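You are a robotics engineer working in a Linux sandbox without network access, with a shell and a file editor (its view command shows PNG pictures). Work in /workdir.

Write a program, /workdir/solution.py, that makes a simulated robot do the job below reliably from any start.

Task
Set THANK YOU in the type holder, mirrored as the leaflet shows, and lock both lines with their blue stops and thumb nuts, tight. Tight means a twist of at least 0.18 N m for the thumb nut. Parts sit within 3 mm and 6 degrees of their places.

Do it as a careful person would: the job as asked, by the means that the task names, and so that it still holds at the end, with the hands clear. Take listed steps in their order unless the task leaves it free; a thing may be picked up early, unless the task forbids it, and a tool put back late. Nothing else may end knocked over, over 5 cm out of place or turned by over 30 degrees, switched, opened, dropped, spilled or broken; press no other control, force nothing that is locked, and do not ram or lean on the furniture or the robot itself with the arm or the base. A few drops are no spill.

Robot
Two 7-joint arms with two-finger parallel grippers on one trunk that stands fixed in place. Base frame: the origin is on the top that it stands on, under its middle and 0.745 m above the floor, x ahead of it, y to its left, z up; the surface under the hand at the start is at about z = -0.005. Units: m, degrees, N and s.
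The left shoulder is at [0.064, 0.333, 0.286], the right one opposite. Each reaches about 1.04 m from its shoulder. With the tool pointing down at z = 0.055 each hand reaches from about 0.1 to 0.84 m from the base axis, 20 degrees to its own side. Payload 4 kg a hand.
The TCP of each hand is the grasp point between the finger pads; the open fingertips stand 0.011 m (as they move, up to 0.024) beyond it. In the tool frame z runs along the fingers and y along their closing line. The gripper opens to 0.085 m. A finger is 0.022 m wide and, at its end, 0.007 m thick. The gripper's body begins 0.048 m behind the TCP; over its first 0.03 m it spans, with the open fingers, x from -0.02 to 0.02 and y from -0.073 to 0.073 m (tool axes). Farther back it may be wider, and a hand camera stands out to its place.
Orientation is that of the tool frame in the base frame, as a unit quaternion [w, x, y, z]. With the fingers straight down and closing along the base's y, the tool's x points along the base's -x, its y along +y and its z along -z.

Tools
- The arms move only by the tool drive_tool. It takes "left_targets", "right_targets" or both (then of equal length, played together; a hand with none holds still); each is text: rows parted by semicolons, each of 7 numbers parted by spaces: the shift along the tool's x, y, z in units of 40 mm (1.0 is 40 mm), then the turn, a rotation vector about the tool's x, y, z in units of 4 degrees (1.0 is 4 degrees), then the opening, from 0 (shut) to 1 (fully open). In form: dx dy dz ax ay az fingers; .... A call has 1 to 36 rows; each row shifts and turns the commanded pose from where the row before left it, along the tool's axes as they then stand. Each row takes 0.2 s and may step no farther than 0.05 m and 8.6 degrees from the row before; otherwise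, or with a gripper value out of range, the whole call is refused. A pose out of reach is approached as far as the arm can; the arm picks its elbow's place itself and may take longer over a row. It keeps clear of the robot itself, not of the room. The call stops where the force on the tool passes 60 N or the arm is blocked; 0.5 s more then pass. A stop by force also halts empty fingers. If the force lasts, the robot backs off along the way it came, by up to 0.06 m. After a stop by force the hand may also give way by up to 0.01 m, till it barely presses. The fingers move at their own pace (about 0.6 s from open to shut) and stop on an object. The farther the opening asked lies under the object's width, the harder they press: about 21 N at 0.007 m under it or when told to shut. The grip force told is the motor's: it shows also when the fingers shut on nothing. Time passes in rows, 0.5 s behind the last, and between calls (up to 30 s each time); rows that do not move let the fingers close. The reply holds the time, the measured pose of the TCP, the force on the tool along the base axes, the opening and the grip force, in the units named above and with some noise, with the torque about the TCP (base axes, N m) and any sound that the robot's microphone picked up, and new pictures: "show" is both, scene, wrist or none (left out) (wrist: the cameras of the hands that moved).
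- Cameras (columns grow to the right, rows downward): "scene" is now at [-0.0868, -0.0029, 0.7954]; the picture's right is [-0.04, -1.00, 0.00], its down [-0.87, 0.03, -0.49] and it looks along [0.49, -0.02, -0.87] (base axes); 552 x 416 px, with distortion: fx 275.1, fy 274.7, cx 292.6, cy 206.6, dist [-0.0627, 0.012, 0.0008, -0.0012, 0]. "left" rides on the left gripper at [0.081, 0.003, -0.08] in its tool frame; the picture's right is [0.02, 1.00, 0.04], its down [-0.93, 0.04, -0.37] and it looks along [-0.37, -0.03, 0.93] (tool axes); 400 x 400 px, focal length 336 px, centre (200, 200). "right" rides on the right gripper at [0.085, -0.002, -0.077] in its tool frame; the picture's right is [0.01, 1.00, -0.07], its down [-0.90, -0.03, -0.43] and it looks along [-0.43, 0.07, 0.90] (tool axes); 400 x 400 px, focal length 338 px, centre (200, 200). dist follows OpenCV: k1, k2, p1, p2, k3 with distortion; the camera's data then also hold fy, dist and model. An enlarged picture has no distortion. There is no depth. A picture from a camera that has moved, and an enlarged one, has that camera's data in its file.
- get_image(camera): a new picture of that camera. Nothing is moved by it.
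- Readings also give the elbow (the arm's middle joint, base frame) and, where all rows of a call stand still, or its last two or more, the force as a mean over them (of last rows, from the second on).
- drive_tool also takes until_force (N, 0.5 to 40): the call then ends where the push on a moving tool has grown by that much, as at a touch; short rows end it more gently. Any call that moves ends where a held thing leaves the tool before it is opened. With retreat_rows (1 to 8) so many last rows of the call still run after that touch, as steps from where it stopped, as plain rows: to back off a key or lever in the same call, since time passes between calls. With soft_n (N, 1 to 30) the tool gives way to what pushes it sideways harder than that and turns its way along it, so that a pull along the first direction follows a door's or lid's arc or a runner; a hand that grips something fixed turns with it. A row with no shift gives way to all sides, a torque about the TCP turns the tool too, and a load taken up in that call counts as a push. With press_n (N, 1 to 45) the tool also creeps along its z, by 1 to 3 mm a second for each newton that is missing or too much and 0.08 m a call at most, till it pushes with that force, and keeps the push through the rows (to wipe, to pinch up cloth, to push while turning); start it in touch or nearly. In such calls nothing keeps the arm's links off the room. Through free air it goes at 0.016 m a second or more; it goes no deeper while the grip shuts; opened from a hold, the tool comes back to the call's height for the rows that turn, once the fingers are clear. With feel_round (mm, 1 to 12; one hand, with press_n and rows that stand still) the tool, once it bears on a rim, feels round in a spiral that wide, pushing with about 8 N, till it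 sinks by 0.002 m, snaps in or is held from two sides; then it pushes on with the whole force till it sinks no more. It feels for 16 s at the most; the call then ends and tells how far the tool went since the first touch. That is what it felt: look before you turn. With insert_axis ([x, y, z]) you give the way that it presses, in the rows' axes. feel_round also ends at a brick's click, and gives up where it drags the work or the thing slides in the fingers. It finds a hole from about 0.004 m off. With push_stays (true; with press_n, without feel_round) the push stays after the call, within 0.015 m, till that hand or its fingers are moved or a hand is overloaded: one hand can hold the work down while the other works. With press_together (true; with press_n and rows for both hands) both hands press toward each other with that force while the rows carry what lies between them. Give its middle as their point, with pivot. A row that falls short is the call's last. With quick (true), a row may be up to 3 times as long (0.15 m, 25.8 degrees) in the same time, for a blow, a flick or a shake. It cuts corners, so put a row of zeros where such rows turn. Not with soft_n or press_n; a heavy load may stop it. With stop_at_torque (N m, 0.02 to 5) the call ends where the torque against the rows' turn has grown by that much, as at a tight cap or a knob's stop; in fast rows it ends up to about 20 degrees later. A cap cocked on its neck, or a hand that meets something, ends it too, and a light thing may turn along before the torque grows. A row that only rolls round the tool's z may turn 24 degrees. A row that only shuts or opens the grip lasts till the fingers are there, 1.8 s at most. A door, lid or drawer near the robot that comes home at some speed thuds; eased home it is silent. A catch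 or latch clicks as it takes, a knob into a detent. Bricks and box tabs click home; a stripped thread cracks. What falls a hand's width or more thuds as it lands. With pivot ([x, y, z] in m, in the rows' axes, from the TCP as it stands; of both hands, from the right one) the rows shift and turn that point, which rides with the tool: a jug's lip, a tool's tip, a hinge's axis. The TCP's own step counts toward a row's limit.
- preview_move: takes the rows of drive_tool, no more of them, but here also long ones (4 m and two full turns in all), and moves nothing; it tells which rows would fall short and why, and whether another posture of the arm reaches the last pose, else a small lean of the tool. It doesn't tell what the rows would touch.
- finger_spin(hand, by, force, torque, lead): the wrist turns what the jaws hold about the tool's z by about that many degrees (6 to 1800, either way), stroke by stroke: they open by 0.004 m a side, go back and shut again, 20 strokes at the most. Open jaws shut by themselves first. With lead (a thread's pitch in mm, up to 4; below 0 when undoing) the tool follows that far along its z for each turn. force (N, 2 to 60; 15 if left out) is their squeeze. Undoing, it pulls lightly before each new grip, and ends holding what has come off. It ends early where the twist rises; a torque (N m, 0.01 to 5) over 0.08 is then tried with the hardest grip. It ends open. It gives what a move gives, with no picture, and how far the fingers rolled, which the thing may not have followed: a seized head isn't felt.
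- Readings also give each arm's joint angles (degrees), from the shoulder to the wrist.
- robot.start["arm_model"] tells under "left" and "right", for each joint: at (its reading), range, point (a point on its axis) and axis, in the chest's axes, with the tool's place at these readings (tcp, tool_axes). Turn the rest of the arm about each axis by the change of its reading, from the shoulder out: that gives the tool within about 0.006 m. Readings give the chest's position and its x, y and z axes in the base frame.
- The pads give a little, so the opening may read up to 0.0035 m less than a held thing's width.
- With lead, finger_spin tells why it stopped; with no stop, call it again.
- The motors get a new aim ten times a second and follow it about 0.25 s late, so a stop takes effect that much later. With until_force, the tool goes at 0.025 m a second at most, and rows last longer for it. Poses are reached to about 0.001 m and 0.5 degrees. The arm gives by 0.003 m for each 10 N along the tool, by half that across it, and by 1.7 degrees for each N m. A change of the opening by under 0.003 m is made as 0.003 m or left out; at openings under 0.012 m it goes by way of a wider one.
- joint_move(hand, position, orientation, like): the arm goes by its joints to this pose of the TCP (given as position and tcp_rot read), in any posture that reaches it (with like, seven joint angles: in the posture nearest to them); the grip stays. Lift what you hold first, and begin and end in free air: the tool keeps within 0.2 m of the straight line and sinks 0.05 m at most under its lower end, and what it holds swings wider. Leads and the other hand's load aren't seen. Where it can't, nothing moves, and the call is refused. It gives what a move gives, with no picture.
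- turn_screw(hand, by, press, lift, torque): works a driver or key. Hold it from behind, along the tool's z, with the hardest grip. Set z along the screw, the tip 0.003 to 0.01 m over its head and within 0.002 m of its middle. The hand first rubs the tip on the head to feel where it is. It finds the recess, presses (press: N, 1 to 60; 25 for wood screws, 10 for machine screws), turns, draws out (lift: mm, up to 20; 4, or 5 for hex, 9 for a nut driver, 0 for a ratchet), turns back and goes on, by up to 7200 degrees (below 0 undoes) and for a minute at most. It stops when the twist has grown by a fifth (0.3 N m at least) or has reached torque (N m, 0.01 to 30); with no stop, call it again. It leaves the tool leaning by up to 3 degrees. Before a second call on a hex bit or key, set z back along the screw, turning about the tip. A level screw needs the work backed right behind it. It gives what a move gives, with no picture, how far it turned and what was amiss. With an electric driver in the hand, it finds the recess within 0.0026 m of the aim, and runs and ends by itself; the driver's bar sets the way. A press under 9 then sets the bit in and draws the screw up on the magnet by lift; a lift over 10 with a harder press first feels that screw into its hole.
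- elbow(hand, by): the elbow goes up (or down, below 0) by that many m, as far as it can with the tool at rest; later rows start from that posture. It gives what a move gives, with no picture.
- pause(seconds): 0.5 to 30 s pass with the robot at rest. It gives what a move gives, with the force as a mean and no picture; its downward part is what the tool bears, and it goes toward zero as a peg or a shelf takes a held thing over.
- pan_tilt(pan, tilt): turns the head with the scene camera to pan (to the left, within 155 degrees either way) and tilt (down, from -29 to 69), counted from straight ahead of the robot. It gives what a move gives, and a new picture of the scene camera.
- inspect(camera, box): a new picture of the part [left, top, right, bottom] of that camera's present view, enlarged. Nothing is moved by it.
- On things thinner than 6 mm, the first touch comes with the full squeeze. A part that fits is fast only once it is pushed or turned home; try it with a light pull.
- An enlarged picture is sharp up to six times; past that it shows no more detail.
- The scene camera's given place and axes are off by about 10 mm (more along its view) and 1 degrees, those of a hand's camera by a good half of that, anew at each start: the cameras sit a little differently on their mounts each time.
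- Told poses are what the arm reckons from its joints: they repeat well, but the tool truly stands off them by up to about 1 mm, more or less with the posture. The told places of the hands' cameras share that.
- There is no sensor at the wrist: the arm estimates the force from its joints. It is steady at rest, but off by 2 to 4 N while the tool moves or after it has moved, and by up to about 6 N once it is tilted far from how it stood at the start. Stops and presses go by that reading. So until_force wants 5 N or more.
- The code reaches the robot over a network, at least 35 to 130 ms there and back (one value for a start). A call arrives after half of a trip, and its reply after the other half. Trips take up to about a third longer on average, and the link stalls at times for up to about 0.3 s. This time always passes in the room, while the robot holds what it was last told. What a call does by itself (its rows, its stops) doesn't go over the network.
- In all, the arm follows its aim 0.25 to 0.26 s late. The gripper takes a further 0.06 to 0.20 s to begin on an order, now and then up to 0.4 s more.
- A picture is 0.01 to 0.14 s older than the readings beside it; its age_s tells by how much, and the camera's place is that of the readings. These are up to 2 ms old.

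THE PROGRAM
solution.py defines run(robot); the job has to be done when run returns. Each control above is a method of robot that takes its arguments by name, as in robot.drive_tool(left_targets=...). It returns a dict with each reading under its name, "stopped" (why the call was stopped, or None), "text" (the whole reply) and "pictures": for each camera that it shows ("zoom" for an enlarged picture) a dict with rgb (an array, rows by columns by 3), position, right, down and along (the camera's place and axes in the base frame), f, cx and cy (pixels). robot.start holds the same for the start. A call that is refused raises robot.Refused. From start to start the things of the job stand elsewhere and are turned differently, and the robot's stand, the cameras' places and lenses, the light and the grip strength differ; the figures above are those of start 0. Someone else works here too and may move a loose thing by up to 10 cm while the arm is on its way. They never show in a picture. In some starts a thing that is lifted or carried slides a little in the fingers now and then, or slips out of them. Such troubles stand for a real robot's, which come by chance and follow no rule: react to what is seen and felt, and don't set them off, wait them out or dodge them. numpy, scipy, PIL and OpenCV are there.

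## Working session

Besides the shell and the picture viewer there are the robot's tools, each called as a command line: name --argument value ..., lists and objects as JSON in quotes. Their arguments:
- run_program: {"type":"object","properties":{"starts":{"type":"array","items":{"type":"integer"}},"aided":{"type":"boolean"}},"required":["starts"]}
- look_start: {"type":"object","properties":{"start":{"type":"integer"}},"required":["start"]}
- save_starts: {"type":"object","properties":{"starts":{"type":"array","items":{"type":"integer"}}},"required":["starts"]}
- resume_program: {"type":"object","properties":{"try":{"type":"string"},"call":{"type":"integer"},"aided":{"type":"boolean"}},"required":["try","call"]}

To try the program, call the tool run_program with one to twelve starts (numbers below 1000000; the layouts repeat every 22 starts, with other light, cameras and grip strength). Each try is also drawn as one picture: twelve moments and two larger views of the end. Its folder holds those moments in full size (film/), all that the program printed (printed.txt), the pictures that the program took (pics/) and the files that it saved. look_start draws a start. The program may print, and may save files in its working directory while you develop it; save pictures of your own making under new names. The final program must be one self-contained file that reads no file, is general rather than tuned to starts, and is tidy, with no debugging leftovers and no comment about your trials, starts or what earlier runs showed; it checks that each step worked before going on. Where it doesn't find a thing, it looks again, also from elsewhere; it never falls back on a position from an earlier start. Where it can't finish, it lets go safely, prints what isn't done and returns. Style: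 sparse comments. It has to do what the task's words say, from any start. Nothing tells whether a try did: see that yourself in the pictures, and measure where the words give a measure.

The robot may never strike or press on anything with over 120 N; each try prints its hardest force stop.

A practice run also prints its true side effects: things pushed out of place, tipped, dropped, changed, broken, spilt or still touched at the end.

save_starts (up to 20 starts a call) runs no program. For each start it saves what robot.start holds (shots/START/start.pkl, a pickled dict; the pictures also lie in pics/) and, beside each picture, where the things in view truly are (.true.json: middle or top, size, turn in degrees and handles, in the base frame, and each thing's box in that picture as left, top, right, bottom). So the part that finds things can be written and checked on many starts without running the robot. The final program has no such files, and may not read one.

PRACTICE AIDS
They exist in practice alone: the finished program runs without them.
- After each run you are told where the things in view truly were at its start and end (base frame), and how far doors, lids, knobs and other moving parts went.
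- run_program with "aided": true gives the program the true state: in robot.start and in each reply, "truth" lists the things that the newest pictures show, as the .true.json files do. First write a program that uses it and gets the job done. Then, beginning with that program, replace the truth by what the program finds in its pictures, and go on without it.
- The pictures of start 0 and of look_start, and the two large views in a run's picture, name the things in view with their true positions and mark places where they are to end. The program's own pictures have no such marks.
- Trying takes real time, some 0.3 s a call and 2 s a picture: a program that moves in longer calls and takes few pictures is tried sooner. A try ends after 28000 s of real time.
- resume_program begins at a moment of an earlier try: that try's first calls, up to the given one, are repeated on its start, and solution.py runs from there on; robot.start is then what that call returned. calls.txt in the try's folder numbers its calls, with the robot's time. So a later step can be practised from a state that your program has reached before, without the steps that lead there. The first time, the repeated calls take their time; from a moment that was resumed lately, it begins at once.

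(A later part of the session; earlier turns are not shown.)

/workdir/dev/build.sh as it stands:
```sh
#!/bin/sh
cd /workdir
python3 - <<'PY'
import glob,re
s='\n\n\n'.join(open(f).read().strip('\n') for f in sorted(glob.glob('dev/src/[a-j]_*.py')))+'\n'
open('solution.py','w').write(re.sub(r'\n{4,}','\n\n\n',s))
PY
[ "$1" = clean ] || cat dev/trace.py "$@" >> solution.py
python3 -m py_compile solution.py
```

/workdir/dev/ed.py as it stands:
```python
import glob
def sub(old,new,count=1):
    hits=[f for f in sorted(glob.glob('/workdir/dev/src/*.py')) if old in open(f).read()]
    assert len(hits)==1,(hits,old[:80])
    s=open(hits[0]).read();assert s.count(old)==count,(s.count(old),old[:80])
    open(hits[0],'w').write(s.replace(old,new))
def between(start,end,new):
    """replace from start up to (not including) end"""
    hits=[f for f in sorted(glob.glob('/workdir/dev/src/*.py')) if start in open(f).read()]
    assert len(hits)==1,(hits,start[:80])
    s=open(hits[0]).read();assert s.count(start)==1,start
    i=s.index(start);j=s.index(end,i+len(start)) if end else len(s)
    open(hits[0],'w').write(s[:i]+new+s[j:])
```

```bash
cd /workdir && cat dev/src/j_job.py
```

```text
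# ---------------------------------------------------------------- the job

TWIST = 0.22  # N m: the 0.18 that counts as tight, and a margin for the arm's reading
OFFSETS = np.array([0 * X, -1.2 * X, 1.2 * X, Y, -Y, -2.3 * X, 2.3 * X]) * MM


class Job(Scout):
    """Takes each part to its place and tightens the nuts."""

    def __init__(self, robot):
        super().__init__(robot)
        self.held = self.plan = None
        self.last_seen = None

    def work(self):
        self.get_bearings()
        slots = self.world.slots
        self.complete([slot for slot in slots if not slot.on_stud])
        self.complete([slot for slot in slots if slot.shape.name != "nut"])
        self.complete(slots)

    def complete(self, slots):
        """Fills the slots in order, then looks them all over and mends what is amiss."""
        for _ in range(3):
            for slot in slots:
                self.last_seen = None
                self.persist(slot)
            if self.audit(slots):
                return
        raise Unfinished("parts do not stay in their places")

    def persist(self, slot):
        """Sets a slot's part, and tightens it if it is a nut, starting over after each setback."""
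        for _ in range(28):
            try:
                if slot.part or self.advance(slot):
                    if slot.shape.name != "nut" or slot.tight or self.tighten(slot):
                        return
            except (Setback, self.robot.Refused):
                self.recover()
        raise Unfinished(f"{slot} could not be {'tightened' if slot.part else 'set'}")

    def audit(self, slots):
        """Looks at parts that have been set; those that are not in place count as loose again."""
        world = self.world
        doubtful = [slot for slot in slots if slot.part and not slot.tight]
        self.arm.gap = 0.03
        for slant, end in itertools.product((0, 0.3, -0.3), (-45 * MM, -115 * MM)):
            near = [slot for slot in doubtful if abs(slot.present_pose()[0, 3] - end) < 0.045]
            target = apply(world.holder, [end, 0, 0.01])
            if near and self.look(target, [0.24, 0.28], world.holder[:3, :3] @ [slant, 0.1, -1]):
                view = self.close_up(target, 0.06)
                doubtful = [slot for slot in doubtful if slot not in near or not self.check_slot(slot, view)]
        for slot in doubtful:
            slot.part = None
        return all(slot.part for slot in slots)

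    def advance(self, slot):
        """Makes one move toward filling a slot, and tells if it is filled."""
        world = self.world
        later = [other for other in world.slots[world.slots.index(slot):] if other in world.filled(slot.line)]
        if later:
            if later[-1].tight:
                raise Unfinished(f"{slot} is out of place in a locked line")
            part, later[-1].part = later[-1].part, None
            return self.put_aside(part)
        part = self.find(slot.shape, self.last_seen)
        for other in world.loose_parts():
            if other is not part and world.over_holder(other.place, 0):
                return self.put_aside(other)
        return self.move(part, lambda part: self.choose_plan(part, slot))

    def put_aside(self, part):
        return self.move(part, lambda part: self.world.plan_relay(part, self.arm))

    def choose_plan(self, part, slot):
        """Straight into the slot if that is easy enough, else by way of a free spot."""
        straight, ideal = self.world.plan_setting(part, slot, self.arm)
        if not ideal:
            raise Unfinished(f"no hand can get to the place of {slot}")
        if straight and straight.cost < ideal.cost + 30 + 100 * part.relays:
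            return straight
        return self.world.plan_relay(part, ideal.arm, ideal.grip) or straight

    def move(self, part, planner):
        self.last_seen = part.place
        plan = planner(part)
        if not plan:
            return self.make_room(part)
        for graze in np.arange(4) * 0.5 * MM:
            self.use(plan.arm)
            part = self.approach(part, plan)
            around, gaps = self.world.obstacles(self.arm, part), pick_gaps(part, plan.width)
            if min(around.clearance(part.pose @ plan.grip, finger_balls(gap)) for gap in gaps) > -graze:
                break
            other = planner(part)
            plan = other or plan
            if other and plan.arm is self.arm and angle_between(part.pose @ plan.grip, self.arm.aim) < 15:
                break
        else:
            return False
        self.pick(part, plan)
        return self.set_in() if plan.slot else self.put_down()

    def make_room(self, part):
        """For a part that cannot be gripped: opens less wide, moves a neighbour, or looks for more room."""
        world = self.world
        if not part.cramped:
            part.cramped = True
            return False
        near = [other for other in world.loose_parts() if 0 < length(other.place - part.place) < 0.07]
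        for other in sorted(near, key=lambda other: length(other.place - part.place)):
            if world.plan_relay(other, self.arm):
                return self.put_aside(other)
        self.forget(part)
        between = np.mean([arm.base for arm in self.arms], 0) + 0.3 * X
        self.survey(lambda: False, 1.0 * (length(world.map.cells - between) < 0.2), 0.42)
        return False

    def approach(self, part, plan):
        """Brings the open hand over a part and measures from two sides where it is now."""
        arm, world, views = self.arm, self.world, []
        arm.gap = max(pick_gaps(part, plan.width))
        grip, around = part.pose @ plan.grip, world.obstacles(arm)
        first = next((tool for tool in grip @ OVERLOOKS if np.isfinite(strain(arm.base, tool))
                      and around.arm_clearance(arm.base, tool, arm.gap) > 0.012
                      and around.clearance(tool, finger_balls(arm.gap)) > 0.01), None)
        try:
            for tool in [first] * (first is not None) + [grip @ BACK_OFF]:
                arm.drive([tool]) if views else self.travel(tool)
                views.insert(0, self.close_up(part.place).behind(world.part_boxes(part)))
        except Setback:
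            world.failures.append((arm, grip))
            raise
        found = self.identify(views, part.place, part)
        if not found or found.shape is not part.shape or angle_between(found.pose, part.pose) > 20:
            world.refuted += [part.place] * (not found)
            self.forget(part)
            self.note(found)
            raise Setback(f"the {part.shape.name} is not as it was")
        part.pose = found.pose
        return part

    def reach_in(self, tool):
        """Lowers the open fingers round a part."""
        self.arm.drive([tool @ frame(-0.03 * Z)], step=0.015, swing=5)
        self.arm.drive([tool], step=0.004, touching=True, until_force=9)
        if length((self.arm.pose - tool)[:3, 3]) > 2.5 * MM:
            self.world.failures.append((self.arm, tool))
            raise Setback("the fingers met something")

    def pick(self, part, plan):
        arm = self.arm
        self.reach_in(part.pose @ plan.grip)
        arm.set_gap(0)
        if abs(arm.opening - plan.width) > (1.5 if plan.slot and part.shape.name != "nut" else 3.5) * MM:
            self.world.failures.append((arm, arm.pose))
            raise Setback(f"the {part.shape.name} is not between the fingers")
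        self.forget(part)
        self.held, self.plan = part, plan
        plan.grip = plan.grip @ frame(apply(inverse(part.pose @ plan.grip), arm.pose[:3, 3]) * [1, 0, 1])
        self.lift()

    def lift(self):
        self.arm.drive([shifted(self.arm.aim, 0.04 * Z)], step=0.012)

    def carry(self, pose):
        """Takes the held part through free air to a pose."""
        hull = apply(inverse(self.plan.grip), self.held.shape.hull[::2])
        self.travel(pose @ self.plan.grip, np.column_stack([hull, np.zeros(len(hull))]))

    def check_hold(self):
        """Measures how the held part sits in the fingers, and gives the close-up."""
        arm, plan, shape = self.arm, self.plan, self.held.shape
        if arm.opening < plan.width - 4 * MM:
            raise Setback(f"the {shape.name} slipped out")
        expected = arm.pose @ inverse(plan.grip)
        view = self.close_up(expected[:3, 3] - 0.012 * Z)
        found = fit_held(shape, view, expected, arm.pose @ frame((tip_reach(plan.width) - 4 * MM) * Z))
        if found.share < 0.55:
            raise Setback(f"the {shape.name} sits askew in the fingers")
        plan.grip = inverse(found.pose) @ arm.pose
        return view.behind(moved(found.pose, shape.boxes) + self.world.part_boxes())

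    def set_in(self):
        """Takes the held part into its slot, and tells if it is seen there afterwards."""
        arm, world, plan, slot = self.arm, self.world, self.plan, self.plan.slot
        line = world.filled(slot.line)
        push = max(other.short for other in [plan, *line]) - plan.short + 2.5 * MM
        gap = frame(-push * X * (not slot.on_stud))
        thread = LONGEST_THREAD * MM * (slot.shape.name == "nut")
        height = 0.021 if thread else 0.029
        self.carry(shifted(arm.holder @ gap @ plan.goal, 0.05 * Z))
        self.last_seen = apply(arm.holder, plan.goal[:3, 3])
        for offset in OFFSETS:
            arm.drive([shifted(arm.holder @ gap @ plan.goal, height * Z) @ plan.grip], step=0.012, swing=4)
            holder = self.holder_in(self.check_hold())
            if not world.fits(arm, plan):
                raise Setback(f"the {slot.shape.name} has slid too far in the fingers")
            tool = holder @ shifted(gap, offset) @ plan.goal @ plan.grip
            arm.drive([shifted(tool, (height - 3 * MM) * Z)], step=0.008, swing=4)
            raised = self.lower(tool, slot.on_stud)
            if raised < max(thread, 3 * MM):
                break
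            self.lift_to(tool[2, 3] + height)
        else:
            return self.mend(line)
        if not slot.on_stud:
            self.close_line(holder @ plan.goal @ plan.grip, holder[:3, 0])
        slot.part, slot.short, slot.raised = self.held, plan.short, np.clip(raised - MM, 0, thread)
        for other in [*line, slot]:
            other.short = min(other.short, plan.short)
            other.part.pose = world.holder @ other.present_pose()
        stand = arm.pose
        self.release(RELEASE_PLAY)
        seen = self.check_slot(slot, self.close_up(slot.part.place)) or self.audit([slot])
        world.failures += [(arm, stand)] * (not seen)
        return seen

    def mend(self, line):
        """For a part that does not go in: puts it down, and sees to the parts that are in its line."""
        self.recover()
        self.complete(line)
        return False

    def lower(self, tool, firmly):
        """Lowers the held part till it bears on something, and gives the height that it falls short by."""
        depth = -1.5 * MM if firmly else 1.2 * MM
        self.arm.drive([shifted(tool, depth * Z)], step=0.0015, touching=True, until_force=6)
        return self.arm.pose[2, 3] - tool[2, 3]

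    def close_line(self, home, along):
        """Slides the held part, just clear of the channel's floor, against its line and sets it down."""
        arm, press = self.arm, 0 if self.plan.short else 1.8 * MM
        arm.drive([arm.aim])
        arm.drive([shifted(home, 1.2 * MM * Z + press * along)] * 3, step=0.001, touching=True)
        reached = np.clip((arm.pose - home)[:3, 3] @ along - 0.2 * MM, -2 * MM, 2 * MM)
        arm.drive([shifted(home, reached * along - 0.3 * MM * Z)], step=0.001, touching=True)

    def lift_to(self, z):
        self.arm.drive([shifted(self.arm.aim, max(z - self.arm.aim[2, 3], 0) * Z)], step=0.012)

    def choose_rest(self):
        """Finds a place on the table for the held part, as it now sits in the fingers."""
        plan, taker = self.plan, self.plan.taker or self.arm
        rest = self.world.plan_rest(self.arm, taker, self.held, plan.grip[None], np.zeros(1), plan.width)
        plan.goal = rest.goal if rest else self.held.pose

    def put_down(self):
        """Puts the held part on the table, to be taken up anew."""
        arm, plan, part = self.arm, self.plan, self.held
        self.carry(shifted(plan.goal, 0.04 * Z))
        planned = plan.grip
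        with suppress(Setback):
            self.check_hold()
        if angle_between(planned, plan.grip) > 6:
            self.choose_rest()
            self.carry(shifted(plan.goal, 0.04 * Z))
        self.last_seen = plan.goal[:3, 3]
        arm.drive([shifted(plan.goal, 0.014 * Z) @ plan.grip], step=0.01, swing=4)
        self.lower(plan.goal @ plan.grip, True)
        part.pose, part.circled, part.cramped = plan.goal, False, False
        part.relays += 1
        self.release(PICK_PLAY)
        return False

    def release(self, play):
        self.world.parts.append(self.held)
        self.held = None
        self.arm.set_gap(self.arm.opening + play)
        self.arm.drive([self.arm.aim @ BACK_OFF], step=0.012)

    def recover(self):
        """Gets the working hand empty and clear of things after a step went wrong."""
        arm, world = self.arm, self.world
        for attempt in range(5):
            with suppress(Setback, self.robot.Refused):
                if self.held:
                    arm.set_gap(0)
                    if arm.opening > 6 * MM and attempt < 3:
                        self.lift_to(world.table + 0.1)
                        self.choose_rest()
                        return self.put_down()
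                    if arm.opening > 6 * MM:
                        below = shifted(arm.aim, (world.table + 0.02 - arm.aim[2, 3]) * Z)
                        arm.drive([below], step=0.004, touching=True, until_force=6)
                    self.held, self.last_seen = None, arm.pose[:3, 3] * [1, 1, 0]
                if arm.pose[2, 3] < world.table + 0.075:
                    arm.set_gap(max(arm.gap, arm.opening + RELEASE_PLAY * (arm.gap == 0)))
                    ways = np.stack([shifted(arm.aim, 0.05 * Z), arm.aim @ BACK_OFF])
                    order = np.argsort(-world.obstacles(arm).arm_clearance(arm.base, ways, arm.gap))
                    arm.drive([ways[order[attempt % 2]]], step=0.012)
                return self.lift_to(world.table + 0.1)

    def stroke(self, plan, swing, **options):
        """Goes back with open fingers, grips the nut and turns it on. Tells if the twist stopped it."""
        def arc(last, sink):
            shares = np.linspace(0, 1, int(abs(last - angle()) / 8) + 2)[1:]
            turns = turn(Z, angle() + shares * (last - angle()))
            return plan.goal @ frame(-sink * np.outer(shares, Z), turns) @ plan.grip

        def angle():
            return bearing((inverse(plan.goal) @ arm.aim @ inverse(plan.grip))[:, 0])

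        arm, (start, end) = self.arm, plan.sweep
        arm.drive(arc(start, 0), swing=8.4)
        idle = arm.force
        arm.set_gap(0)
        if abs(arm.opening - plan.width) > 3.5 * MM:
            raise Setback("the nut is not between the fingers")
        push = arm.force - idle
        lead = THREAD_PITCH * MM * (start - end) / 360
        stalled = arm.drive(arc(end, lead), swing=swing, touching=True, **options)
        push += arm.force
        arm.set_gap(plan.width + SPIN_PLAY)
        # The nut pushes the gripping hand toward its true axis.
        plan.goal = shifted(plan.goal, np.clip(push - arm.force, -8, 8) * [1, 1, 0] * 0.035 * MM)
        return stalled

    def work_nut(self, plan):
        """Turns a nut down as far as it stands over its seat. On the seat it is wrung as far as the
        fingers can, and this tells if it twice bore the twist."""
        arm, slot, bore = self.arm, plan.slot, False
        arm.gap = plan.width + SPIN_PLAY
        self.travel(arm.holder @ slot.pose @ plan.grip @ frame(-0.03 * Z))
        plan.goal = self.holder_in(self.close_up(slot.part.place).behind(self.world.part_boxes())) @ slot.pose
        self.reach_in(plan.goal @ plan.grip)
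        turns, swing = slot.raised / (THREAD_PITCH * MM) + 0.4, 8.4
        if slot.raised < 1.5 * MM:
            stalls = (self.stroke(plan, 4.2, stop_at_torque=TWIST) for _ in range(10))
            bore = any(stalls) and any(stalls)
            turns, swing = 0.7, 4.2
        for _ in range(int(np.ceil(360 * turns / np.ptp(plan.sweep)))):
            self.stroke(plan, swing)
        arm.drive([arm.aim @ BACK_OFF], step=0.012)
        return bore

    def tighten(self, slot):
        """Works a nut till it has borne the twist and is seen to have sunk no farther."""
        plan = self.world.plan_strokes(slot, self.arm)
        if not plan:
            raise Unfinished(f"no hand can turn {slot}")
        self.use(plan.arm)
        bore = False
        for _ in range(6):
            height = self.nut_height(slot)
            if height is None:
                slot.part = None
                return False
            if bore and abs(height - slot.raised) < 0.3 * THREAD_PITCH * MM:
                slot.tight = True
                return True
            slot.raised = height
            bore = self.work_nut(plan)
        return False

    def stand_clear(self):
        if self.arm:
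            self.recover()
            with suppress(Setback, self.robot.Refused):
                polar = to_polar(self.arm.base, self.arm.aim)
                polar[1:5] = 0.4, TALLEST + 0.1, 0, 0
                self.travel(from_polar(self.arm.base, polar))

    def undone(self):
        return [f"{slot} is not {'tight' if slot.part else 'set'}" for slot in self.world.slots
                if not slot.part or slot.shape.name == "nut" and not slot.tight] or ["nothing is set"]


def run(robot):
    job = Job(robot)
    try:
        job.work()
        print("THANK YOU is set and both lines are locked.")
    except Exception as reason:
        print(f"Stopped because {reason}. Not done: {'; '.join(job.undone())}.")
    finally:
        job.stand_clear()
```

```bash
cd /workdir && cat dev/src/i_look.py; diff -r dev/src_040 dev/src | head -200
```

```text
# ---------------------------------------------------------------- looking round

CALIBRATION_VIEWS = [(-85, 0.24, (0.03, 0), (0, 0)), (-45, 0.32, (-0.05, 0), (0.35, 0)),
                     (0, 0.24, (0, -0.03), (-0.5, 0)), (0, 0.24, (0, 0), (0.3, 0)),
                     (45, 0.32, (0.06, 0), (0, 0.4)), (85, 0.24, (-0.02, 0), (0, 0))]


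class Unfinished(Exception):
    """The job cannot go on."""


class Scout:
    """Moves the arms through free air and finds out where things are."""

    def __init__(self, robot):
        self.robot = robot
        self.arms = [Arm(robot, "left"), Arm(robot, "right")]
        self.world = World(self.arms)
        self.arm = self.lost = None

    def get_ready(self):
        """Lifts both hands over everything on the table."""
        for arm in self.arms:
            polar = to_polar(arm.base, arm.aim)
            polar[2] = max(polar[2], TALLEST + 0.08)
            arm.drive([from_polar(arm.base, polar)])
            polar[1:3] = 0.4, TALLEST + 0.15
            arm.drive([from_polar(arm.base, polar)], gap=0.03)
            polar[3:] = 0
            arm.take_posture(from_polar(arm.base, polar + [20 * arm.sign, 0, 0, 0, 0, 0]))

    def use(self, arm):
        """Makes an arm the working one, with the other out of its way."""
        if not arm.working:
            self.arm = other = self.arms[arm is self.arms[0]]
            self.travel(other.park)
            self.arm, arm.working, other.working = arm, True, False
        if arm.holder is None and self.world.slots:
            self.calibrate()

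    def travel(self, goal, load=None):
        """Goes through free air to a pose."""
        with suppress(Setback, self.robot.Refused):
            self.unwind(load)
        self.follow_route(goal, load)

    def unwind(self, load):
        """Turns back a wrist or shoulder that has wound itself round, high up and where it is straight."""
        arm = self.arm
        flipped = abs(arm.joints[4]) > 115
        if flipped or abs(arm.joints[2]) > 90:
            swing, *_, heading = to_polar(arm.base, arm.aim)
            swing = arm.sign * np.clip(arm.sign * swing, -30, 110)
            heading = np.copysign(90, heading if abs(heading) > 90 else arm.sign * arm.joints[6])
            for attitude in [(-60, heading), (0, 0)] if flipped else [(0, 0)]:
                tool = from_polar(arm.base, [swing, 0.31, TALLEST + 0.15, 0, *attitude])
                self.follow_route(tool, load)
                arm.take_posture(tool)

    def follow_route(self, goal, load):
        arm, obstacles = self.arm, self.world.obstacles(self.arm)
        drops = () if load is None else self.world.map.beyond()
        route = plan_route(arm.base, arm.aim, goal, obstacles, max(arm.gap, arm.opening), load, drops)
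        if route is None:
            self.world.failures.append((arm, goal))
            raise Setback("there is no clear way")
        for first in range(0, len(route), 30):
            arm.drive(route[first:first + 30])
            arm.raise_elbow()

    def stands(self, target, distances):
        """Safe tool poses that look at a point, their cameras' poses and the costs of going there."""
        arm, obstacles = self.arm, self.world.obstacles(self.arm)
        tools = np.concatenate([viewpoints(arm, target, distance) for distance in distances])
        cameras = tools @ arm.mount()
        cost = strain(arm.base, tools) + 100 * abs(length(cameras[:, :3, 3] - target) - distances[0])
        cost += 0.08 * abs(to_polar(arm.base, tools) - to_polar(arm.base, arm.aim))[:, 5]
        cost += 0.1 * lean_of(tools)
        safe = (np.isfinite(cost) & (obstacles.arm_clearance(arm.base, tools, arm.gap) > 0.03)
                & (obstacles.clearance(tools, finger_balls(arm.gap)[::5]) > 0.025))
        return tools[safe], cameras[safe], cost[safe]

    def look(self, target, distances, direction=-Z, heading=None, size=0.02):
        """Points the hand's camera at a target, as nearly along a direction as it can."""
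        tools, cameras, cost = self.stands(target, distances)
        cost += np.degrees(np.arccos(np.clip(unit(target - cameras[:, :3, 3]) @ unit(direction), -1, 1)))
        if heading is not None and len(tools):
            cost += 0.6 * abs(to_polar(self.arm.base, tools)[:, 5] - heading)
        clear = (k for k in np.argsort(cost) if not screened(
            target + size * CUBE[1::3], cameras[k, :3, 3], self.world.screens(self.arm, tools[k])).any())
        for k in itertools.islice(clear, 4):
            with suppress(Setback):
                self.travel(tools[k])
                return True
        return False

    def photo(self):
        return self.arm.photo().behind(self.world.screens(self.arm, self.arm.pose))

    def close_up(self, point, radius=0.045):
        arm, world = self.arm, self.world
        walls = moved(shifted(arm.holder, -1.5 * MM * Z), world.holder_model.boxes)
        return arm.close_up(point, radius).behind(world.screens(arm, arm.pose) + walls)

    def scene_views(self):
        yield View(self.robot.get_image(camera="scene")["pictures"]["scene"])
        for pan in (0, -60, 60, -120, 120):
            yield View(self.robot.pan_tilt(pan=pan, tilt=60)["pictures"]["scene"])

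    def find_holder(self, first_view):
        """Spots the holder with the head's camera, and makes sure of it with a hand's."""
        for scene in itertools.chain([first_view], self.scene_views()):
            for likeness, pose in spot_holder(scene, [0.25, 0, 0.012], 0.7, 0.004):
                if likeness > 0.45 and self.confirm_holder(apply(pose, HOLDER_MIDDLE)):
                    return
        raise Unfinished("the type holder was not found")

    def confirm_holder(self, middle):
        for arm in sorted(self.arms, key=lambda arm: abs(length(middle - arm.base) - 0.42)):
            self.use(arm)
            for distances, size in (([0.48, 0.52], 0.04), ([0.56, 0.52, 0.6], 0.015)):
                if self.look(middle, distances, size=size):
                    view = self.photo()
                    rough = spot_holder(view, middle, 0.06, 0.002)[0][1]
                    found = track_holder(view, holder_model(USUAL_SCALE), rough)
                    if found.share > 0.7:
                        middle = view.at_height(apply(found.pose, HOLDER_MIDDLE), middle[2])
                        axes = turn(Z, bearing(found.pose[:, 0]))
                        self.world.holder = frame(middle, axes) @ frame(-HOLDER_MIDDLE)
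                        return True
        return False

    def find_leaflet(self):
        """Looks beside the holder for the leaflet, which stands tall, and gives the pictures."""
        for side in turn(Z, [0, 180, 90, -90]):
            axes, views = self.world.holder[:3, :3] @ side, []
            for along in (-0.08, 0.02, 0.12):
                target = apply(self.world.holder, HOLDER_MIDDLE) + axes @ [along, 0.25, 0.12]
                if self.look(target, [0.5, 0.45, 0.4], axes @ [0, 0.6, -1], size=0.06):
                    views.append(self.photo())
            if self.note_leaflet(views, 0, 0.02):
                return views
        return []

    def note_leaflet(self, views, table, margin):
        for view in views:
            view.correct(self.arm.fix)
        found = find_leaflet(views, table)
        if found:
            self.world.leaflet = [(pose, half + margin) for pose, half in leaflet_boxes(*found)]
        return found

    def calibrate(self):
        """Learns how the working arm's camera truly sits: from views of the holder, then also from
        its height as felt, then also from where the fingers show."""
        arm, world, shots = self.arm, self.world, []
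        arm.gap = 0.035
        for heading, distance, aside, slant in CALIBRATION_VIEWS:
            target = apply(world.holder, HOLDER_MIDDLE + [*aside, 0])
            if self.look(target, [distance, distance + 0.05], world.holder[:3, :3] @ [*slant, -1], heading):
                shots.append((self.photo().behind(world.part_boxes()), arm.pose, arm.opening))
        holder, scale, finger = world.holder, world.scale, None
        doubt = [1.5 * MM] * 3 + [0, 0, 0.003, 0] if world.slots else [0.03] * 3 + [0, 0, 0.1, 0.1]
        for aid in (None, None, "touch", "fingers", "fingers"):
            if aid == "touch":
                rise = self.feel_holder(holder)
                if abs(rise) < min(4 * doubt[2], 0.012):
                    holder, doubt[2] = shifted(holder, rise * Z), 0
            if aid == "fingers":
                offset = np.median([finger_offset(*shot) for shot in shots], 0)
                if length(offset) < 3 * MM:
                    finger = apply(inverse(arm.told_mount), PAD), apply(inverse(arm.mount()), PAD + offset)
            sightings = [(view, track_holder(view, holder_model(scale), holder)) for view, _, _ in shots]
            sightings = [pair for pair in sightings if pair[1].share > 0.68]
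            if len(sightings) < 2:
                raise Setback("the holder does not show clearly")
            arm.fix, holder, scale = fit_camera(sightings, holder, scale, doubt, finger)
            for view, _, _ in shots:
                view.correct(arm.fix)
        arm.holder = holder
        return scale

    def feel_holder(self, holder):
        """How much higher than it looks the fingertips find the rib between the holder's channels."""
        arm, obstacles = self.arm, self.world.obstacles(self.arm)
        arm.gap, obstacles.table = 5 * MM, holder[2, 3]
        fingers, axes = finger_balls(arm.gap), viewpoints(arm, holder[:3, 3], 0)[:, :3, :3]
        points = apply(frame(axes=axes), fingers[:, :3])
        tips = np.sum(points * softmax(-points[..., 2:] / (0.3 * MM), axis=1), 1)
        rib = apply(holder, (np.outer([-15, -50, -85, -140], X) + 6 * Z) * MM)
        tools = frame(rib[:, None] - tips, axes).reshape(-1, 4, 4)
        costs = self.world.costs(arm, tools, [arm.gap], obstacles, 1)
        for tool in tools[variety(tools, costs)[:3]]:
            with suppress(Setback):
                self.travel(shifted(tool, 0.06 * Z))
                arm.drive([shifted(tool, 8 * MM * Z)], step=0.012)
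                touch = arm.feel(shifted(tool, -0.02 * Z))
                arm.drive([shifted(tool, 0.06 * Z)], step=0.012)
                if touch is not None:
                    return Obstacles(holder[2, 3]).clearance(touch, fingers)
        return np.inf

    def get_bearings(self):
        world = self.world
        first_view = next(self.scene_views())
        self.get_ready()
        self.find_holder(first_view)
        leaflet_views = self.find_leaflet()
        world.table = 0.05
        world.scale = retry(self.calibrate, 2)
        world.holder, world.holder_model = self.arm.holder, holder_model(world.scale)
        world.table = world.holder[2, 3] - BODY_HEIGHT * world.scale * MM
        self.note_leaflet(leaflet_views, world.table, 0.003)
        world.shapes = make_shapes(world.scale)
        world.slots = make_slots(world.shapes, world.scale)
        world.map = TableMap(apply(world.holder, HOLDER_MIDDLE) * [1, 1, 0] + world.table * Z)
        self.survey(world.all_found, self.likely_cells(), 0.42)

    def likely_cells(self, beyond=0.0):
        """Weights for the search: high on the stretch of table along the holder."""
        world = self.world
        x, y, _ = np.moveaxis(apply(inverse(world.holder), world.map.cells) - HOLDER_MIDDLE, -1, 0)
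        weights = np.where((abs(x) < 0.46) & (abs(y + 0.03) < 0.24), 1.2 - world.map.range, beyond)
        fixed = Obstacles(-1, world.leaflet, world.rods(self.arm))
        return weights * (world.map.range < 0.64) * (fixed.distance(world.map.cells + 0.01 * Z) > 0.02)

    def survey(self, satisfied, weights, distance):
        """Looks over the weighted cells of the table for parts, till it is satisfied."""
        cells, weights = self.world.map.cells[::2, ::2] + 0.012 * Z, weights[::2, ::2].copy()
        skipped, doubtful = np.zeros(weights.shape, bool), []
        self.arm.gap = 0.02
        for _ in range(16):
            demand = ndimage.gaussian_filter(weights, 5, mode="constant") * (weights > 0) * ~skipped
            if satisfied() or demand.max() < 0.004:
                break
            target = cells[np.unravel_index(np.argmax(demand), demand.shape)]
            skipped |= length(cells - target) < 0.05
            if self.overlook(target, distance, cells[weights > 0], weights[weights > 0]):
                view = self.photo()
                self.world.map.update(view)
                self.world.board = self.world.map.board()
                weights[view.sees(cells[..., None, :] + 0.018 * CUBE[1::6], 8).all(-1)] = 0
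                for point in self.new_things(view, target):
                    if not satisfied() and sum(length(point - other) < 0.015 for other in doubtful) < 3:
                        doubtful += [point] * (not self.examine(point))
        return satisfied()

    def new_things(self, view, target):
        """Where a picture shows something unknown; a second pass masks the known things next to it."""
        world, points = self.world, []
        for masked in (False, True):
            known = world.part_boxes() + moved(world.holder, world.holder_model.boxes)
            for point in small_things(view.behind(known * masked), target):
                sight = view.at_height(point, point[2] + np.array([[-6], [0], [8]]) * MM)
                if (view.sees(point + 6 * MM * CUBE[1::6]).all() and length(point - world.holder[:3, 3]) < 0.7
                        and Obstacles(-1, world.part_boxes()).distance(sight).min() > 5 * MM
                        and not world.over_holder(point, -0.012)
                        and all(length(point - other) > 0.01 for other in points)):
                    points.append(point)
                    yield point

    def overlook(self, target, distance, cells, weights):
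        """Goes where the camera has the target and as many other cells as possible in view."""
        tools, cameras, cost = self.stands(target, [distance, 0.8 * distance])
        local = apply(inverse(cameras), cells)
        u, v = local[..., 0] / local[..., 2], local[..., 1] / local[..., 2]
        steep = unit(cameras[:, None, :3, 3] - cells)[..., 2] > 0.7
        worth = weights * (0.2 + np.exp(-(length(cells - target) / 0.15) ** 2))
        covered = (abs(u) < 0.52) & (v > -0.52) & (v < 0.15) & steep
        gains = {k: (covered[k] & ~screened(cells, cameras[k, :3, 3], self.world.screens(self.arm, tools[k])))
                 @ worth / (60 + cost[k]) for k in np.argsort(-(covered @ worth) / (60 + cost))[:120]}
        for k in sorted(gains, key=gains.get, reverse=True)[:3]:
            if gains[k] > 0:
                with suppress(Setback):
                    self.travel(tools[k])
                    return True
        return False

    def examine(self, point):
        """Looks closely at something new, and notes it if it is a part that lies on the table."""
        part = self.identify([self.close_up(point)], point)
        return part and (part.share > 0.88 or self.world.map.surrounds(part.place)) and self.note(part)

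    def identify(self, views, point, expected=None, names=None):
        """The part near a point. The holder's edges can mimic a block, but a block's top is lighter."""
        world = self.world
        rim = apply(world.holder, [(x * MM, y * MM * world.scale, 0)
                                   for x in range(-150, 1, 5) for y in (-43, -9, 9, 43)])
        rims = [view.rectified(rim[None])[0][0].mean(-1)[view.sees(rim + MM * Z)] for view in views]
        neighbours = [other for other in world.parts if (expected or names) and any(other.place != point)]

        def as_dark(part, view, shades):
            shade = np.percentile(view.rectified(part.shape.face(part.pose, Z))[0].mean(-1), 20)
            return len(shades) > 5 and shade < 1.15 * np.median(shades)

        def plausible(part):
            if any(length(part.place - other.place) < 8 * MM for other in neighbours):
                return False
            if part.shape.is_block and world.over_holder(part.place, 0.005):
                if all(as_dark(part, *pair) for pair in zip(views, rims)):
                    return False
            return part.shape.has_colour(views[0], part.pose)

        shapes = [world.shapes[name] for name in names or world.shapes]
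        part = recognise(views, point, shapes, plausible, expected, self.lost)
        if part:
            part.pose = world.grounded(part, views[0], 3 * MM if len(views) > 1 else 12 * MM)
            if Obstacles(-1, moved(world.holder, world.holder_model.boxes[:-2])).distance(part.place) < MM:
                return None
        return part

    def note(self, part):
        """Adds a part to those known, in place of what was thought to be there. It has to show
        the more clearly, the more often a closer look has found nothing at that place."""
        world = self.world
        if not part or any(slot.part and mimics(part, slot.part) for slot in world.slots):
            return None
        if part.share < 0.62 + 0.08 * sum(length(part.place - place) < 0.015 for place in world.refuted):
            return None
        for other in world.loose_parts():
            if length((other.place - part.place)[:2]) < 0.012:
                world.parts.remove(other)
        world.parts.append(part)
        return part

    def forget(self, part):
        if part in self.world.parts:
            self.world.parts.remove(part)

    def read_letter(self, part):
        """Looks from its sides at a letter whose face was not seen, and gives what is known then."""
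        eyes = []
        sides = [sign * axis for axis in part.pose[:3, 2::-1].T if abs(axis[2]) < 0.5 for sign in (1, -1)]
        for side in sides:
            if self.look(part.place, [0.22, 0.26, 0.32], -Z - side, size=0.01):
                view = self.close_up(part.place).behind(self.world.part_boxes(part))
                found = self.identify([view], part.place, names=LETTERS)
                if found and found.legible:
                    self.forget(part)
                    return self.note(found)
                eyes.append(unit(view.eye - part.place))
        if abs(part.pose[2, 2]) < 0.5 and any(eye @ part.pose[:3, 2] > 0.3 for eye in eyes):
            turned = part.pose @ frame(axes=turn(X if abs(part.pose[2, 0]) < 0.5 else Y, [90, 180, 270]))
            part.pose = min(turned, key=lambda pose: max(eye @ pose[:3, 2] for eye in eyes))
        part.circled = True
        return part

    def find(self, shape, last_seen):
        """A loose part of that shape, or else a letter that could be it."""
        world = self.world

        def candidates():
            loose = world.loose_parts()
            return ([part for part in loose if part.shape is shape and part.legible]
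                    or [part for part in loose if not part.legible and shape.name in LETTERS])

        def enough():
            return len(candidates()) >= sum(slot.shape is shape and not slot.part for slot in world.slots)

        self.lost = None if enough() else shape
        searches = self.searches(enough, last_seen)
        near = world.holder[:3, 3] if last_seen is None else last_seen
        while enough() or any(searches) or candidates():
            part = min(candidates(), key=lambda part: (
                part.circled, round(abs(part.shape.half[0] - shape.half[0]) / MM),
                length(part.place - near) + 3 * max(0.85 - part.share, 0)))
            if part.legible or part.circled:
                return part
            self.read_letter(part)
        raise Unfinished(f"no {shape.name} was found")

    def search_holder(self, found, near, slant):
        """Looks for parts lying on the holder. Its own edges mimic them, but not from two sides."""
        world = self.world
        points = apply(world.holder, np.outer([-20, -60, -100, -140], X * MM) + 8 * MM * Z)
        directions = [world.holder[:3, :3] @ (side * slant - Z) for side in (-1, 1)]
        for point in sorted(points, key=lambda point: length(point - near)):
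            views = [self.close_up(point, 0.06).behind(world.part_boxes()) for direction in directions
                     if not found() and self.look(point, [0.22, 0.26], direction)]
            for spot in point + CUBE[1::3] * [0.013, 0.026, 0] @ world.holder[:3, :3].T:
                part = views and not found() and self.identify(views, spot)
                if part and part.shape.fit(views[-1:], part.pose, [0.7] * 6, (5, 3, 2)).share > 0.6:
                    self.note(part)
        return found()

    def searches(self, found, last_seen):
        """Ever wider searches for a missing part."""
        world = self.world
        if last_seen is not None:
            if world.over_holder(last_seen, 0.02):
                yield self.search_holder(found, last_seen, 0.15 * X + 0.3 * Y)
            nearby = length(world.map.cells - last_seen) < 0.16
            yield self.survey(found, self.likely_cells(1) * nearby, 0.36)
        yield self.survey(found, self.likely_cells(0.2), 0.42)
        yield self.search_holder(found, world.holder[:3, 3], 0.3 * X - 0.25 * Y)
        for arm in sorted(self.arms, key=lambda arm: arm is not self.arm):
            self.use(arm)
            for part in world.loose_parts():
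                if not found() and self.look(part.place, [0.22, 0.28]):
                    self.note(self.identify([self.close_up(part.place)], part.place))
            yield self.survey(found, self.likely_cells(0.2), 0.32)

    def holder_in(self, view):
        """The holder's pose as a close-up from the working arm shows it."""
        holder, model = self.arm.holder, self.world.holder_model
        fits = [model.fit([view], holder @ frame(shift * MM), [1.5, 1.5, 0.1, 0, 0, 0.1], (4, 3, 2))
                for shift in CUBE[1::3] * 1.2]
        best = max(fits, key=merit_of)
        return best.pose if best.share > 0.45 else holder

    def check_slot(self, slot, view):
        """Whether a close-up shows the slot's part in its place, or where the next can push it home."""
        world = self.world
        place = self.holder_in(view.behind(world.part_boxes())) @ slot.present_pose()
        starts = [place @ frame(1.2 * MM * step * X) for step in range(-1 if slot.on_stud else -6, 2)]
        views = [view.behind(world.part_boxes(slot.part))]
        fits = [slot.shape.fit(views, start, [2, 2, 0.1, 0.2, 0.2, 4]) for start in starts]
        found = max(fits, key=merit_of)
        if found.share < 0.62 or angle_between(found.pose, place) > 4.5 and slot.shape.name != "nut":
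            return False
        stopped = any(other.on_stud for other in world.filled(slot.line))
        leeway = (3.5 if slot.short else 2.7 if stopped else 1.9) * MM
        along, across, _ = apply(inverse(place), found.place)
        if along < -1.5 * MM and not slot.on_stud and slot.shape.name != LINES[slot.line][-1]:
            slot.short, along = slot.short - along, 0
            slot.part.pose = world.holder @ slot.present_pose()
        return np.hypot(along, across) < leeway

    def nut_height(self, slot):
        """How far a nut stands over its seat, seen from aside; None if it is not on its stud."""
        world, place = self.world, slot.part.place
        for side in (X, -Y, Y, X - Y, X + Y):
            if self.look(place, [0.2, 0.24, 0.28], world.holder[:3, :3] @ (0.8 * unit(side) - Z)):
                view = self.close_up(place)
                seat = self.holder_in(view.behind(world.part_boxes())) @ slot.pose
                views = [view.behind(world.part_boxes(slot.part))]
                found = max((slot.shape.fit(views, shifted(seat, rise * MM * Z), [1, 1, 1, 0, 0, 0])
                             for rise in np.arange(-1, LONGEST_THREAD, 0.7)), key=merit_of)
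                ahead = seat[:3, 3] - view.eye
                ray = (found.place - view.eye) @ turn(Z, bearing(ahead))
                _, aside, height = ray * length(ahead[:2]) / ray[0] - ahead[2] * Z
                if found.share > 0.55 and abs(aside) < 2 * MM and unit(ahead)[2] > -0.96:
                    return height
        return None


def retry(step, times):
    for _ in range(times - 1):
        with suppress(Setback):
            return step()
    return step()
diff -r dev/src_040/a_geo.py dev/src/a_geo.py
12a13
> from scipy.spatial import KDTree
13a15
> from scipy.special import softmax
diff -r dev/src_040/e_holder.py dev/src/e_holder.py
92,94c92,94
< def fit_camera(sightings, holder, scale, holder_known, finger=None):
<     """The error of a hand camera's mount, and the holder's pose and scale, from pairs of a picture
<     and the holder as it shows there. `finger` is one point as told and as seen, in the camera's axes."""
---
> def fit_camera(sightings, holder, scale, doubt, finger=None):
>     """The error of a hand camera's mount, and the holder's pose and scale within their doubt, from pairs of
>     a picture and the holder as it shows there. `finger` is a point as told and as seen by the camera."""
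99d98
<     doubt = [1.5 * MM] * 3 + [0, 0, 0.003, 0] if holder_known else [0.03] * 3 + [0, 0, 0.1, 0.1]
diff -r dev/src_040/f_room.py dev/src/f_room.py
31c31
<         self.bare, self.brown = np.zeros((2, *self.range.shape), bool)
---
>         self.seen, self.bare, self.brown = np.zeros((3, *self.range.shape), bool)
40a41
>         self.seen |= seen
48a50,56
> 
>     def beyond(self):
>         """The cells that have been seen to lie past the table's edges."""
>         labels, _ = ndimage.label(ndimage.binary_opening(self.bare, np.ones((2, 2))) | (self.range < 0.06))
>         table = np.uint8(labels == labels.flat[self.range.argmin()])
>         cv2.fillConvexPoly(table, cv2.convexHull(cv2.findNonZero(table)), 1)
>         return self.cells[ndimage.binary_opening(self.seen & ~self.bare & (table == 0), np.ones((3, 3)))]
diff -r dev/src_040/g_arm.py dev/src/g_arm.py
84a85,94
>     def feel(self, goal):
>         """Creeps toward a pose, and gives the pose at which a touch stopped it twice, if any."""
>         for _ in range(5):
>             before = self.pose
>             if not self.drive([goal], step=0.0015, touching=True, until_force=6):
>                 break
>             if length((self.pose - before)[:3, 3]) < 0.5 * MM:
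>                 return self.pose
>         return None
> 
118,119c128,130
< def plan_route(base, start, goal, obstacles, gap, load=None):
<     """The lowest clear way that rises from the start, swings round and sinks to the goal."""
---
> def plan_route(base, start, goal, obstacles, gap, load=None, drops=()):
>     """The lowest clear way that rises from the start, swings round and sinks to the goal. It bends a
>     little to keep off the places where a load would drop past the table."""
149a161,164
>     def exposure(polar):
>         inland = KDTree(drops[:, :2]).query(from_polar(base, polar)[:, :2, 3])[0] if len(drops) else np.inf
>         return round(np.sum(np.maximum(0.08 - inland, 0)) / 0.06)
> 
152c167,168
<         for polar in ways():
---
>         others = ways()
>         for polar in itertools.chain(sorted(itertools.islice(others, 4), key=exposure), others):
diff -r dev/src_040/i_look.py dev/src/i_look.py
64c64,65
<         route = plan_route(arm.base, arm.aim, goal, obstacles, max(arm.gap, arm.opening), load)
---
>         drops = () if load is None else self.world.map.beyond()
>         route = plan_route(arm.base, arm.aim, goal, obstacles, max(arm.gap, arm.opening), load, drops)
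155c156,157
<         """Learns how the working arm's camera truly sits, from views of the holder and the fingers."""
---
>         """Learns how the working arm's camera truly sits: from views of the holder, then also from
>         its height as felt, then also from where the fingers show."""
163,164c165,171
<         for with_fingers in (False, False, True, True):
<             if with_fingers:
---
>         doubt = [1.5 * MM] * 3 + [0, 0, 0.003, 0] if world.slots else [0.03] * 3 + [0, 0, 0.1, 0.1]
>         for aid in (None, None, "touch", "fingers", "fingers"):
>             if aid == "touch":
>                 rise = self.feel_holder(holder)
>                 if abs(rise) < min(4 * doubt[2], 0.012):
>                     holder, doubt[2] = shifted(holder, rise * Z), 0
>             if aid == "fingers":
172c179
<             arm.fix, holder, scale = fit_camera(sightings, holder, scale, bool(world.slots), finger)
---
>             arm.fix, holder, scale = fit_camera(sightings, holder, scale, doubt, finger)
176a184,203
> 
>     def feel_holder(self, holder):
>         """How much higher than it looks the fingertips find the rib between the holder's channels."""
>         arm, obstacles = self.arm, self.world.obstacles(self.arm)
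>         arm.gap, obstacles.table = 5 * MM, holder[2, 3]
>         fingers, axes = finger_balls(arm.gap), viewpoints(arm, holder[:3, 3], 0)[:, :3, :3]
>         points = apply(frame(axes=axes), fingers[:, :3])
>         tips = np.sum(points * softmax(-points[..., 2:] / (0.3 * MM), axis=1), 1)
>         rib = apply(holder, (np.outer([-15, -50, -85, -140], X) + 6 * Z) * MM)
>         tools = frame(rib[:, None] - tips, axes).reshape(-1, 4, 4)
>         costs = self.world.costs(arm, tools, [arm.gap], obstacles, 1)
>         for tool in tools[variety(tools, costs)[:3]]:
>             with suppress(Setback):
>                 self.travel(shifted(tool, 0.06 * Z))
>                 arm.drive([shifted(tool, 8 * MM * Z)], step=0.012)
>                 touch = arm.feel(shifted(tool, -0.02 * Z))
>                 arm.drive([shifted(tool, 0.06 * Z)], step=0.012)
>                 if touch is not None:
>                     return Obstacles(holder[2, 3]).clearance(touch, fingers)
>         return np.inf
```

```bash
cd /workdir && cat > dev/e.py <<'EOF'
from ed import *
sub("""        flipped = abs(arm.joints[4]) > 115
""", """        flipped = abs(arm.joints[4]) > 115 and (load is None or abs(arm.joints[6]) > 172)
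""")
EOF
python3 dev/e.py && dev/build.sh && awk 'length>110' dev/src/*.py; cat dev/sum.sh dev/lg.sh; cat dev/trace.py | head -150
```

```text
#!/bin/bash
# anomalies of the last run of each start
for s in "$@"; do d=$(ls -d /workdir/runs/*_start$s | tail -1); echo "== $s $(grep -o 'calibrate = [0-9.]*' $d/log.txt | head -1) $(tail -1 $d/log.txt | cut -c1-24)"
grep -E '!!|= False|SLOT.*False|REFUSED|TEXT|-> table|choose_plan.*None|Error|< search_holder|< read_letter' $d/log.txt | grep -vE '< advance|put_down =|< survey|< set_in !!|< pick !!.*met some|< approach !!.*(clear way|stopped|short)|< audit' | sed -E 's/  */ /g; s/ spacing block//g; s/ of line//g; s/\(the readings.*//; s/; the commanded.*//; s/(lower|travel|reach_in)\([^=!]*/\1 /; s/ at pose.*//; s/stopped in row [0-9]* \(.* hand\): //; s/Setback //; s/grip\[[^]]*\] //; s/ [0-9]*s\]/]/; s/\([0-9.]*s\)//' | cut -c1-${W:-110} | tail -n +${S:-1} | head -${N:-12}; done
#!/bin/bash
# lg.sh start from to
d=$(ls -d /workdir/runs/*_start$1 | tail -1)
awk -F'[][ ]+' -v a=$2 -v b=$3 '$2>=a && $2<=b' $d/log.txt | grep -vE "use\(|stroke|identify.*None|STOPPED.*changed by|look|pick\(\)|set_in\(\)|< advance|approach\(|recover\(\)$|put_down\(\)|${X:-zzz}" | sed -E 's/  */ /g; s/ [0-9]*s\]/]/; s/\([0-9.]*s\)//; s/pose//g; s/identify\([^=]*/id /; s/ spacing block//g; s/; the commanded.*//; s/out of reach, approached as far as the arm can//; s/= None//; s/, arr\([0-9, ]*\)//; s/Setback //; s/stopped in row [0-9]* \([a-z]* hand\): //' | cut -c1-${W:-150} | head -${N:-40}


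# ---- development tracing
import time as _time, pickle as _pickle, functools as _ft, traceback as _tb
np.set_printoptions(suppress=True, precision=4, linewidth=200)
_log = open("log.txt", "w", buffering=1)
_state = dict(depth=0, calls=0, t=0.0, n=0, truth={})


def LOG(*a):
    print(f"[{_state['calls']:4d} {_state['t']:6.0f}s]" + "  " * _state["depth"], *a, file=_log)


def _fmt(v):
    if isinstance(v, Sighting):
        name = getattr(v.shape, "name", "model")
        return (f"<{name} {np.round(v.place * 1e3, 1)} yaw{bearing(v.pose[:3, 0]):.1f} tilt{np.degrees(np.arccos(np.clip(v.pose[2, 2], -1, 1))):.0f}"
                f" s{v.share:.2f} m{v.merit:.0f}{'' if v.legible else ' illegible'}>")
    if isinstance(v, Plan):
        g = "" if v.grip is None else f" grip{np.round(v.grip[:3, 3] * 1e3, 1)} lean{lean_of(v.grip):.0f}"
        return f"<plan {v.arm.side} c{v.cost:.0f}{g} -> {v.slot or 'table ' + (str(np.round(v.goal[:3, 3], 3)) if v.goal is not None else '')}>"
    if isinstance(v, Arm):
        return v.side
    if isinstance(v, Shape):
        return v.name
    if isinstance(v, View):
        return f"view{getattr(v, 'tag', '')}"
    if isinstance(v, np.ndarray) and v.shape == (4, 4):
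        return f"pose{np.round(v[:3, 3] * 1e3, 1)}h{bearing(v[:3, 0]):.1f}l{min(lean_of(v), 180 - lean_of(v)):.1f}"
    if isinstance(v, np.ndarray):
        return str(np.round(v, 4)) if v.size < 8 else f"arr{v.shape}"
    if isinstance(v, (list, tuple)):
        return "[" + ", ".join(_fmt(x) for x in v[:4]) + (f"..{len(v)}" if len(v) > 4 else "") + "]"
    if isinstance(v, (float, np.floating)):
        return f"{v:.4g}"
    if callable(v) or type(v).__name__ == "dict_values":
        return "."
    return str(v)[:150]


def _trace(owner, name, extra=None):
    f = owner[name] if isinstance(owner, dict) else getattr(owner, name)
    skip = 0 if isinstance(owner, dict) else 1

    @_ft.wraps(f)
    def g(*a, **k):
        head = f"{name}({', '.join(_fmt(x) for x in list(a[skip:]) + list(k.values()) if not isinstance(x, (Plan, Sighting)))})"
        _state.setdefault("pending", []).append([head, _state["depth"], False])
        for p in _state["pending"][:-1]:
            if not p[2]:
                d, _state["depth"] = _state["depth"], p[1]
                LOG(p[0])
                _state["depth"], p[2] = d, True
        _state["depth"] += 1
        t0 = _time.process_time()
        try:
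            r = f(*a, **k)
        except BaseException as e:
            _state["depth"] -= 1
            p = _state["pending"].pop()
            LOG(("< " + name if p[2] else head), "!!", type(e).__name__, str(e)[:200])
            raise
        _state["depth"] -= 1
        p = _state["pending"].pop()
        dt = _time.process_time() - t0
        x = extra(r, *a) if extra else ""
        if not p[2] or r is not None or x:
            LOG(("< " + name if p[2] else head), "=", _fmt(r), x, f"({dt:.1f}s)" if dt > 1 else "")
        return r
    if isinstance(owner, dict):
        owner[name] = g
    else:
        setattr(owner, name, g)


def _keep(name):
    f = getattr(Arm, name)

    def g(self, *a, **k):
        v = f(self, *a, **k)
        v.tag = _state["calls"]
        d = {key: x for key, x in v.__dict__.items() if key not in ("_tones", "rgb")}
        d["png"] = cv2.imencode(".png", v.rgb)[1]
        d.update(tool=self.pose, opening=self.opening, side=self.side, fix=self.fix)
        _pickle.dump(d, open(f"v{v.tag:04d}.pkl", "wb"))
        return v
    setattr(Arm, name, g)


_keep("photo"), _keep("close_up")
_fit = Model.fit
for _n in "get_ready use look find_holder find_leaflet survey overlook read_letter find search_holder".split():
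    _trace(Scout, _n)
_trace(Scout, "travel", lambda r, s, *a: f"j{np.round(s.arm.joints).astype(int)}")
_trace(Scout, "note_leaflet")
_trace(Arm, "take_posture", lambda r, s, *a: f"j{np.round(s.joints).astype(int)}")
_trace(Scout, "calibrate", lambda r, s: f"fix{np.round(s.arm.fix[:3, 3] * 1e3, 1)} {np.round(Rotation.from_matrix(s.arm.fix[:3, :3]).as_rotvec(degrees=True), 2)} holder {_fmt(s.arm.holder)}")
for _n in "audit advance choose_plan make_room approach set_in put_down recover tighten stand_clear".split():
    _trace(Job, _n)
_arm = lambda r, s, *a: f"at {_fmt(s.arm.pose)} F{np.round(s.arm.force, 1)} open{s.arm.opening * 1e3:.1f}"
for _n in "reach_in pick lower".split():
    _trace(Job, _n, _arm)
_trace(Job, "check_hold", lambda r, s, *a: f"grip {_fmt(s.plan.grip)}")
_stroke = Job.stroke


def _stroke_logged(self, plan, swing, **k):
    r = _stroke(self, plan, swing, **k)
    extra = ""
    if "truth" in self.robot.start and swing < 5:
        t = [t for t in self.robot.get_image(camera=self.arm.side)["truth"] if "nut" in t["name"] and length(np.array(t["centre"]) - plan.goal[:3, 3]) < 0.02]
        extra = f"yaw{t[0]['yaw']:.0f}" if t else "yaw?"
    LOG("stroke", ("S" if r else "s") if k else "p", f"g{_state.get('grip', 0):.1f} T{_state.get('twist', 0):.2f} z{self.arm.pose[2, 3] * 1e3:.1f} c{np.round(plan.goal[:3, 3] * 1e3, 1)}", extra)
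    return r


_set_gap = Arm.set_gap


def _set_gap_logged(self, gap):
    before, _state["grip"] = _state["last"][self.side + "_ft_torque"][2], _state["last"][self.side + "_grip_force"]
    _set_gap(self, gap)
    _state["twist"] = before - _state["last"][self.side + "_ft_torque"][2]


Arm.set_gap = _set_gap_logged
_drive = Arm.drive


def _drive_logged(self, poses, *a, **k):
    try:
        return _drive(self, poses, *a, **k)
    except Setback as e:
        if "fell short" in str(e):
            LOG("SHORT", _fmt(self.pose), "goal", _fmt(poses[-1]), np.round(self.joints).astype(int))
        raise


Arm.drive = _drive_logged
_trace(Scout, "nut_height")
Job.stroke = _stroke_logged
_trace(Scout, "identify")
_trace(Job, "close_line", _arm)
_settle, _cs = settle, Scout.check_slot


def _check_slot(self, slot, view, *a):
    got = []
    slot.shape.fit = lambda views, pose, *b: got.append((pose, _fit(slot.shape, views, pose, *b))) or got[-1][1]
    try:
```

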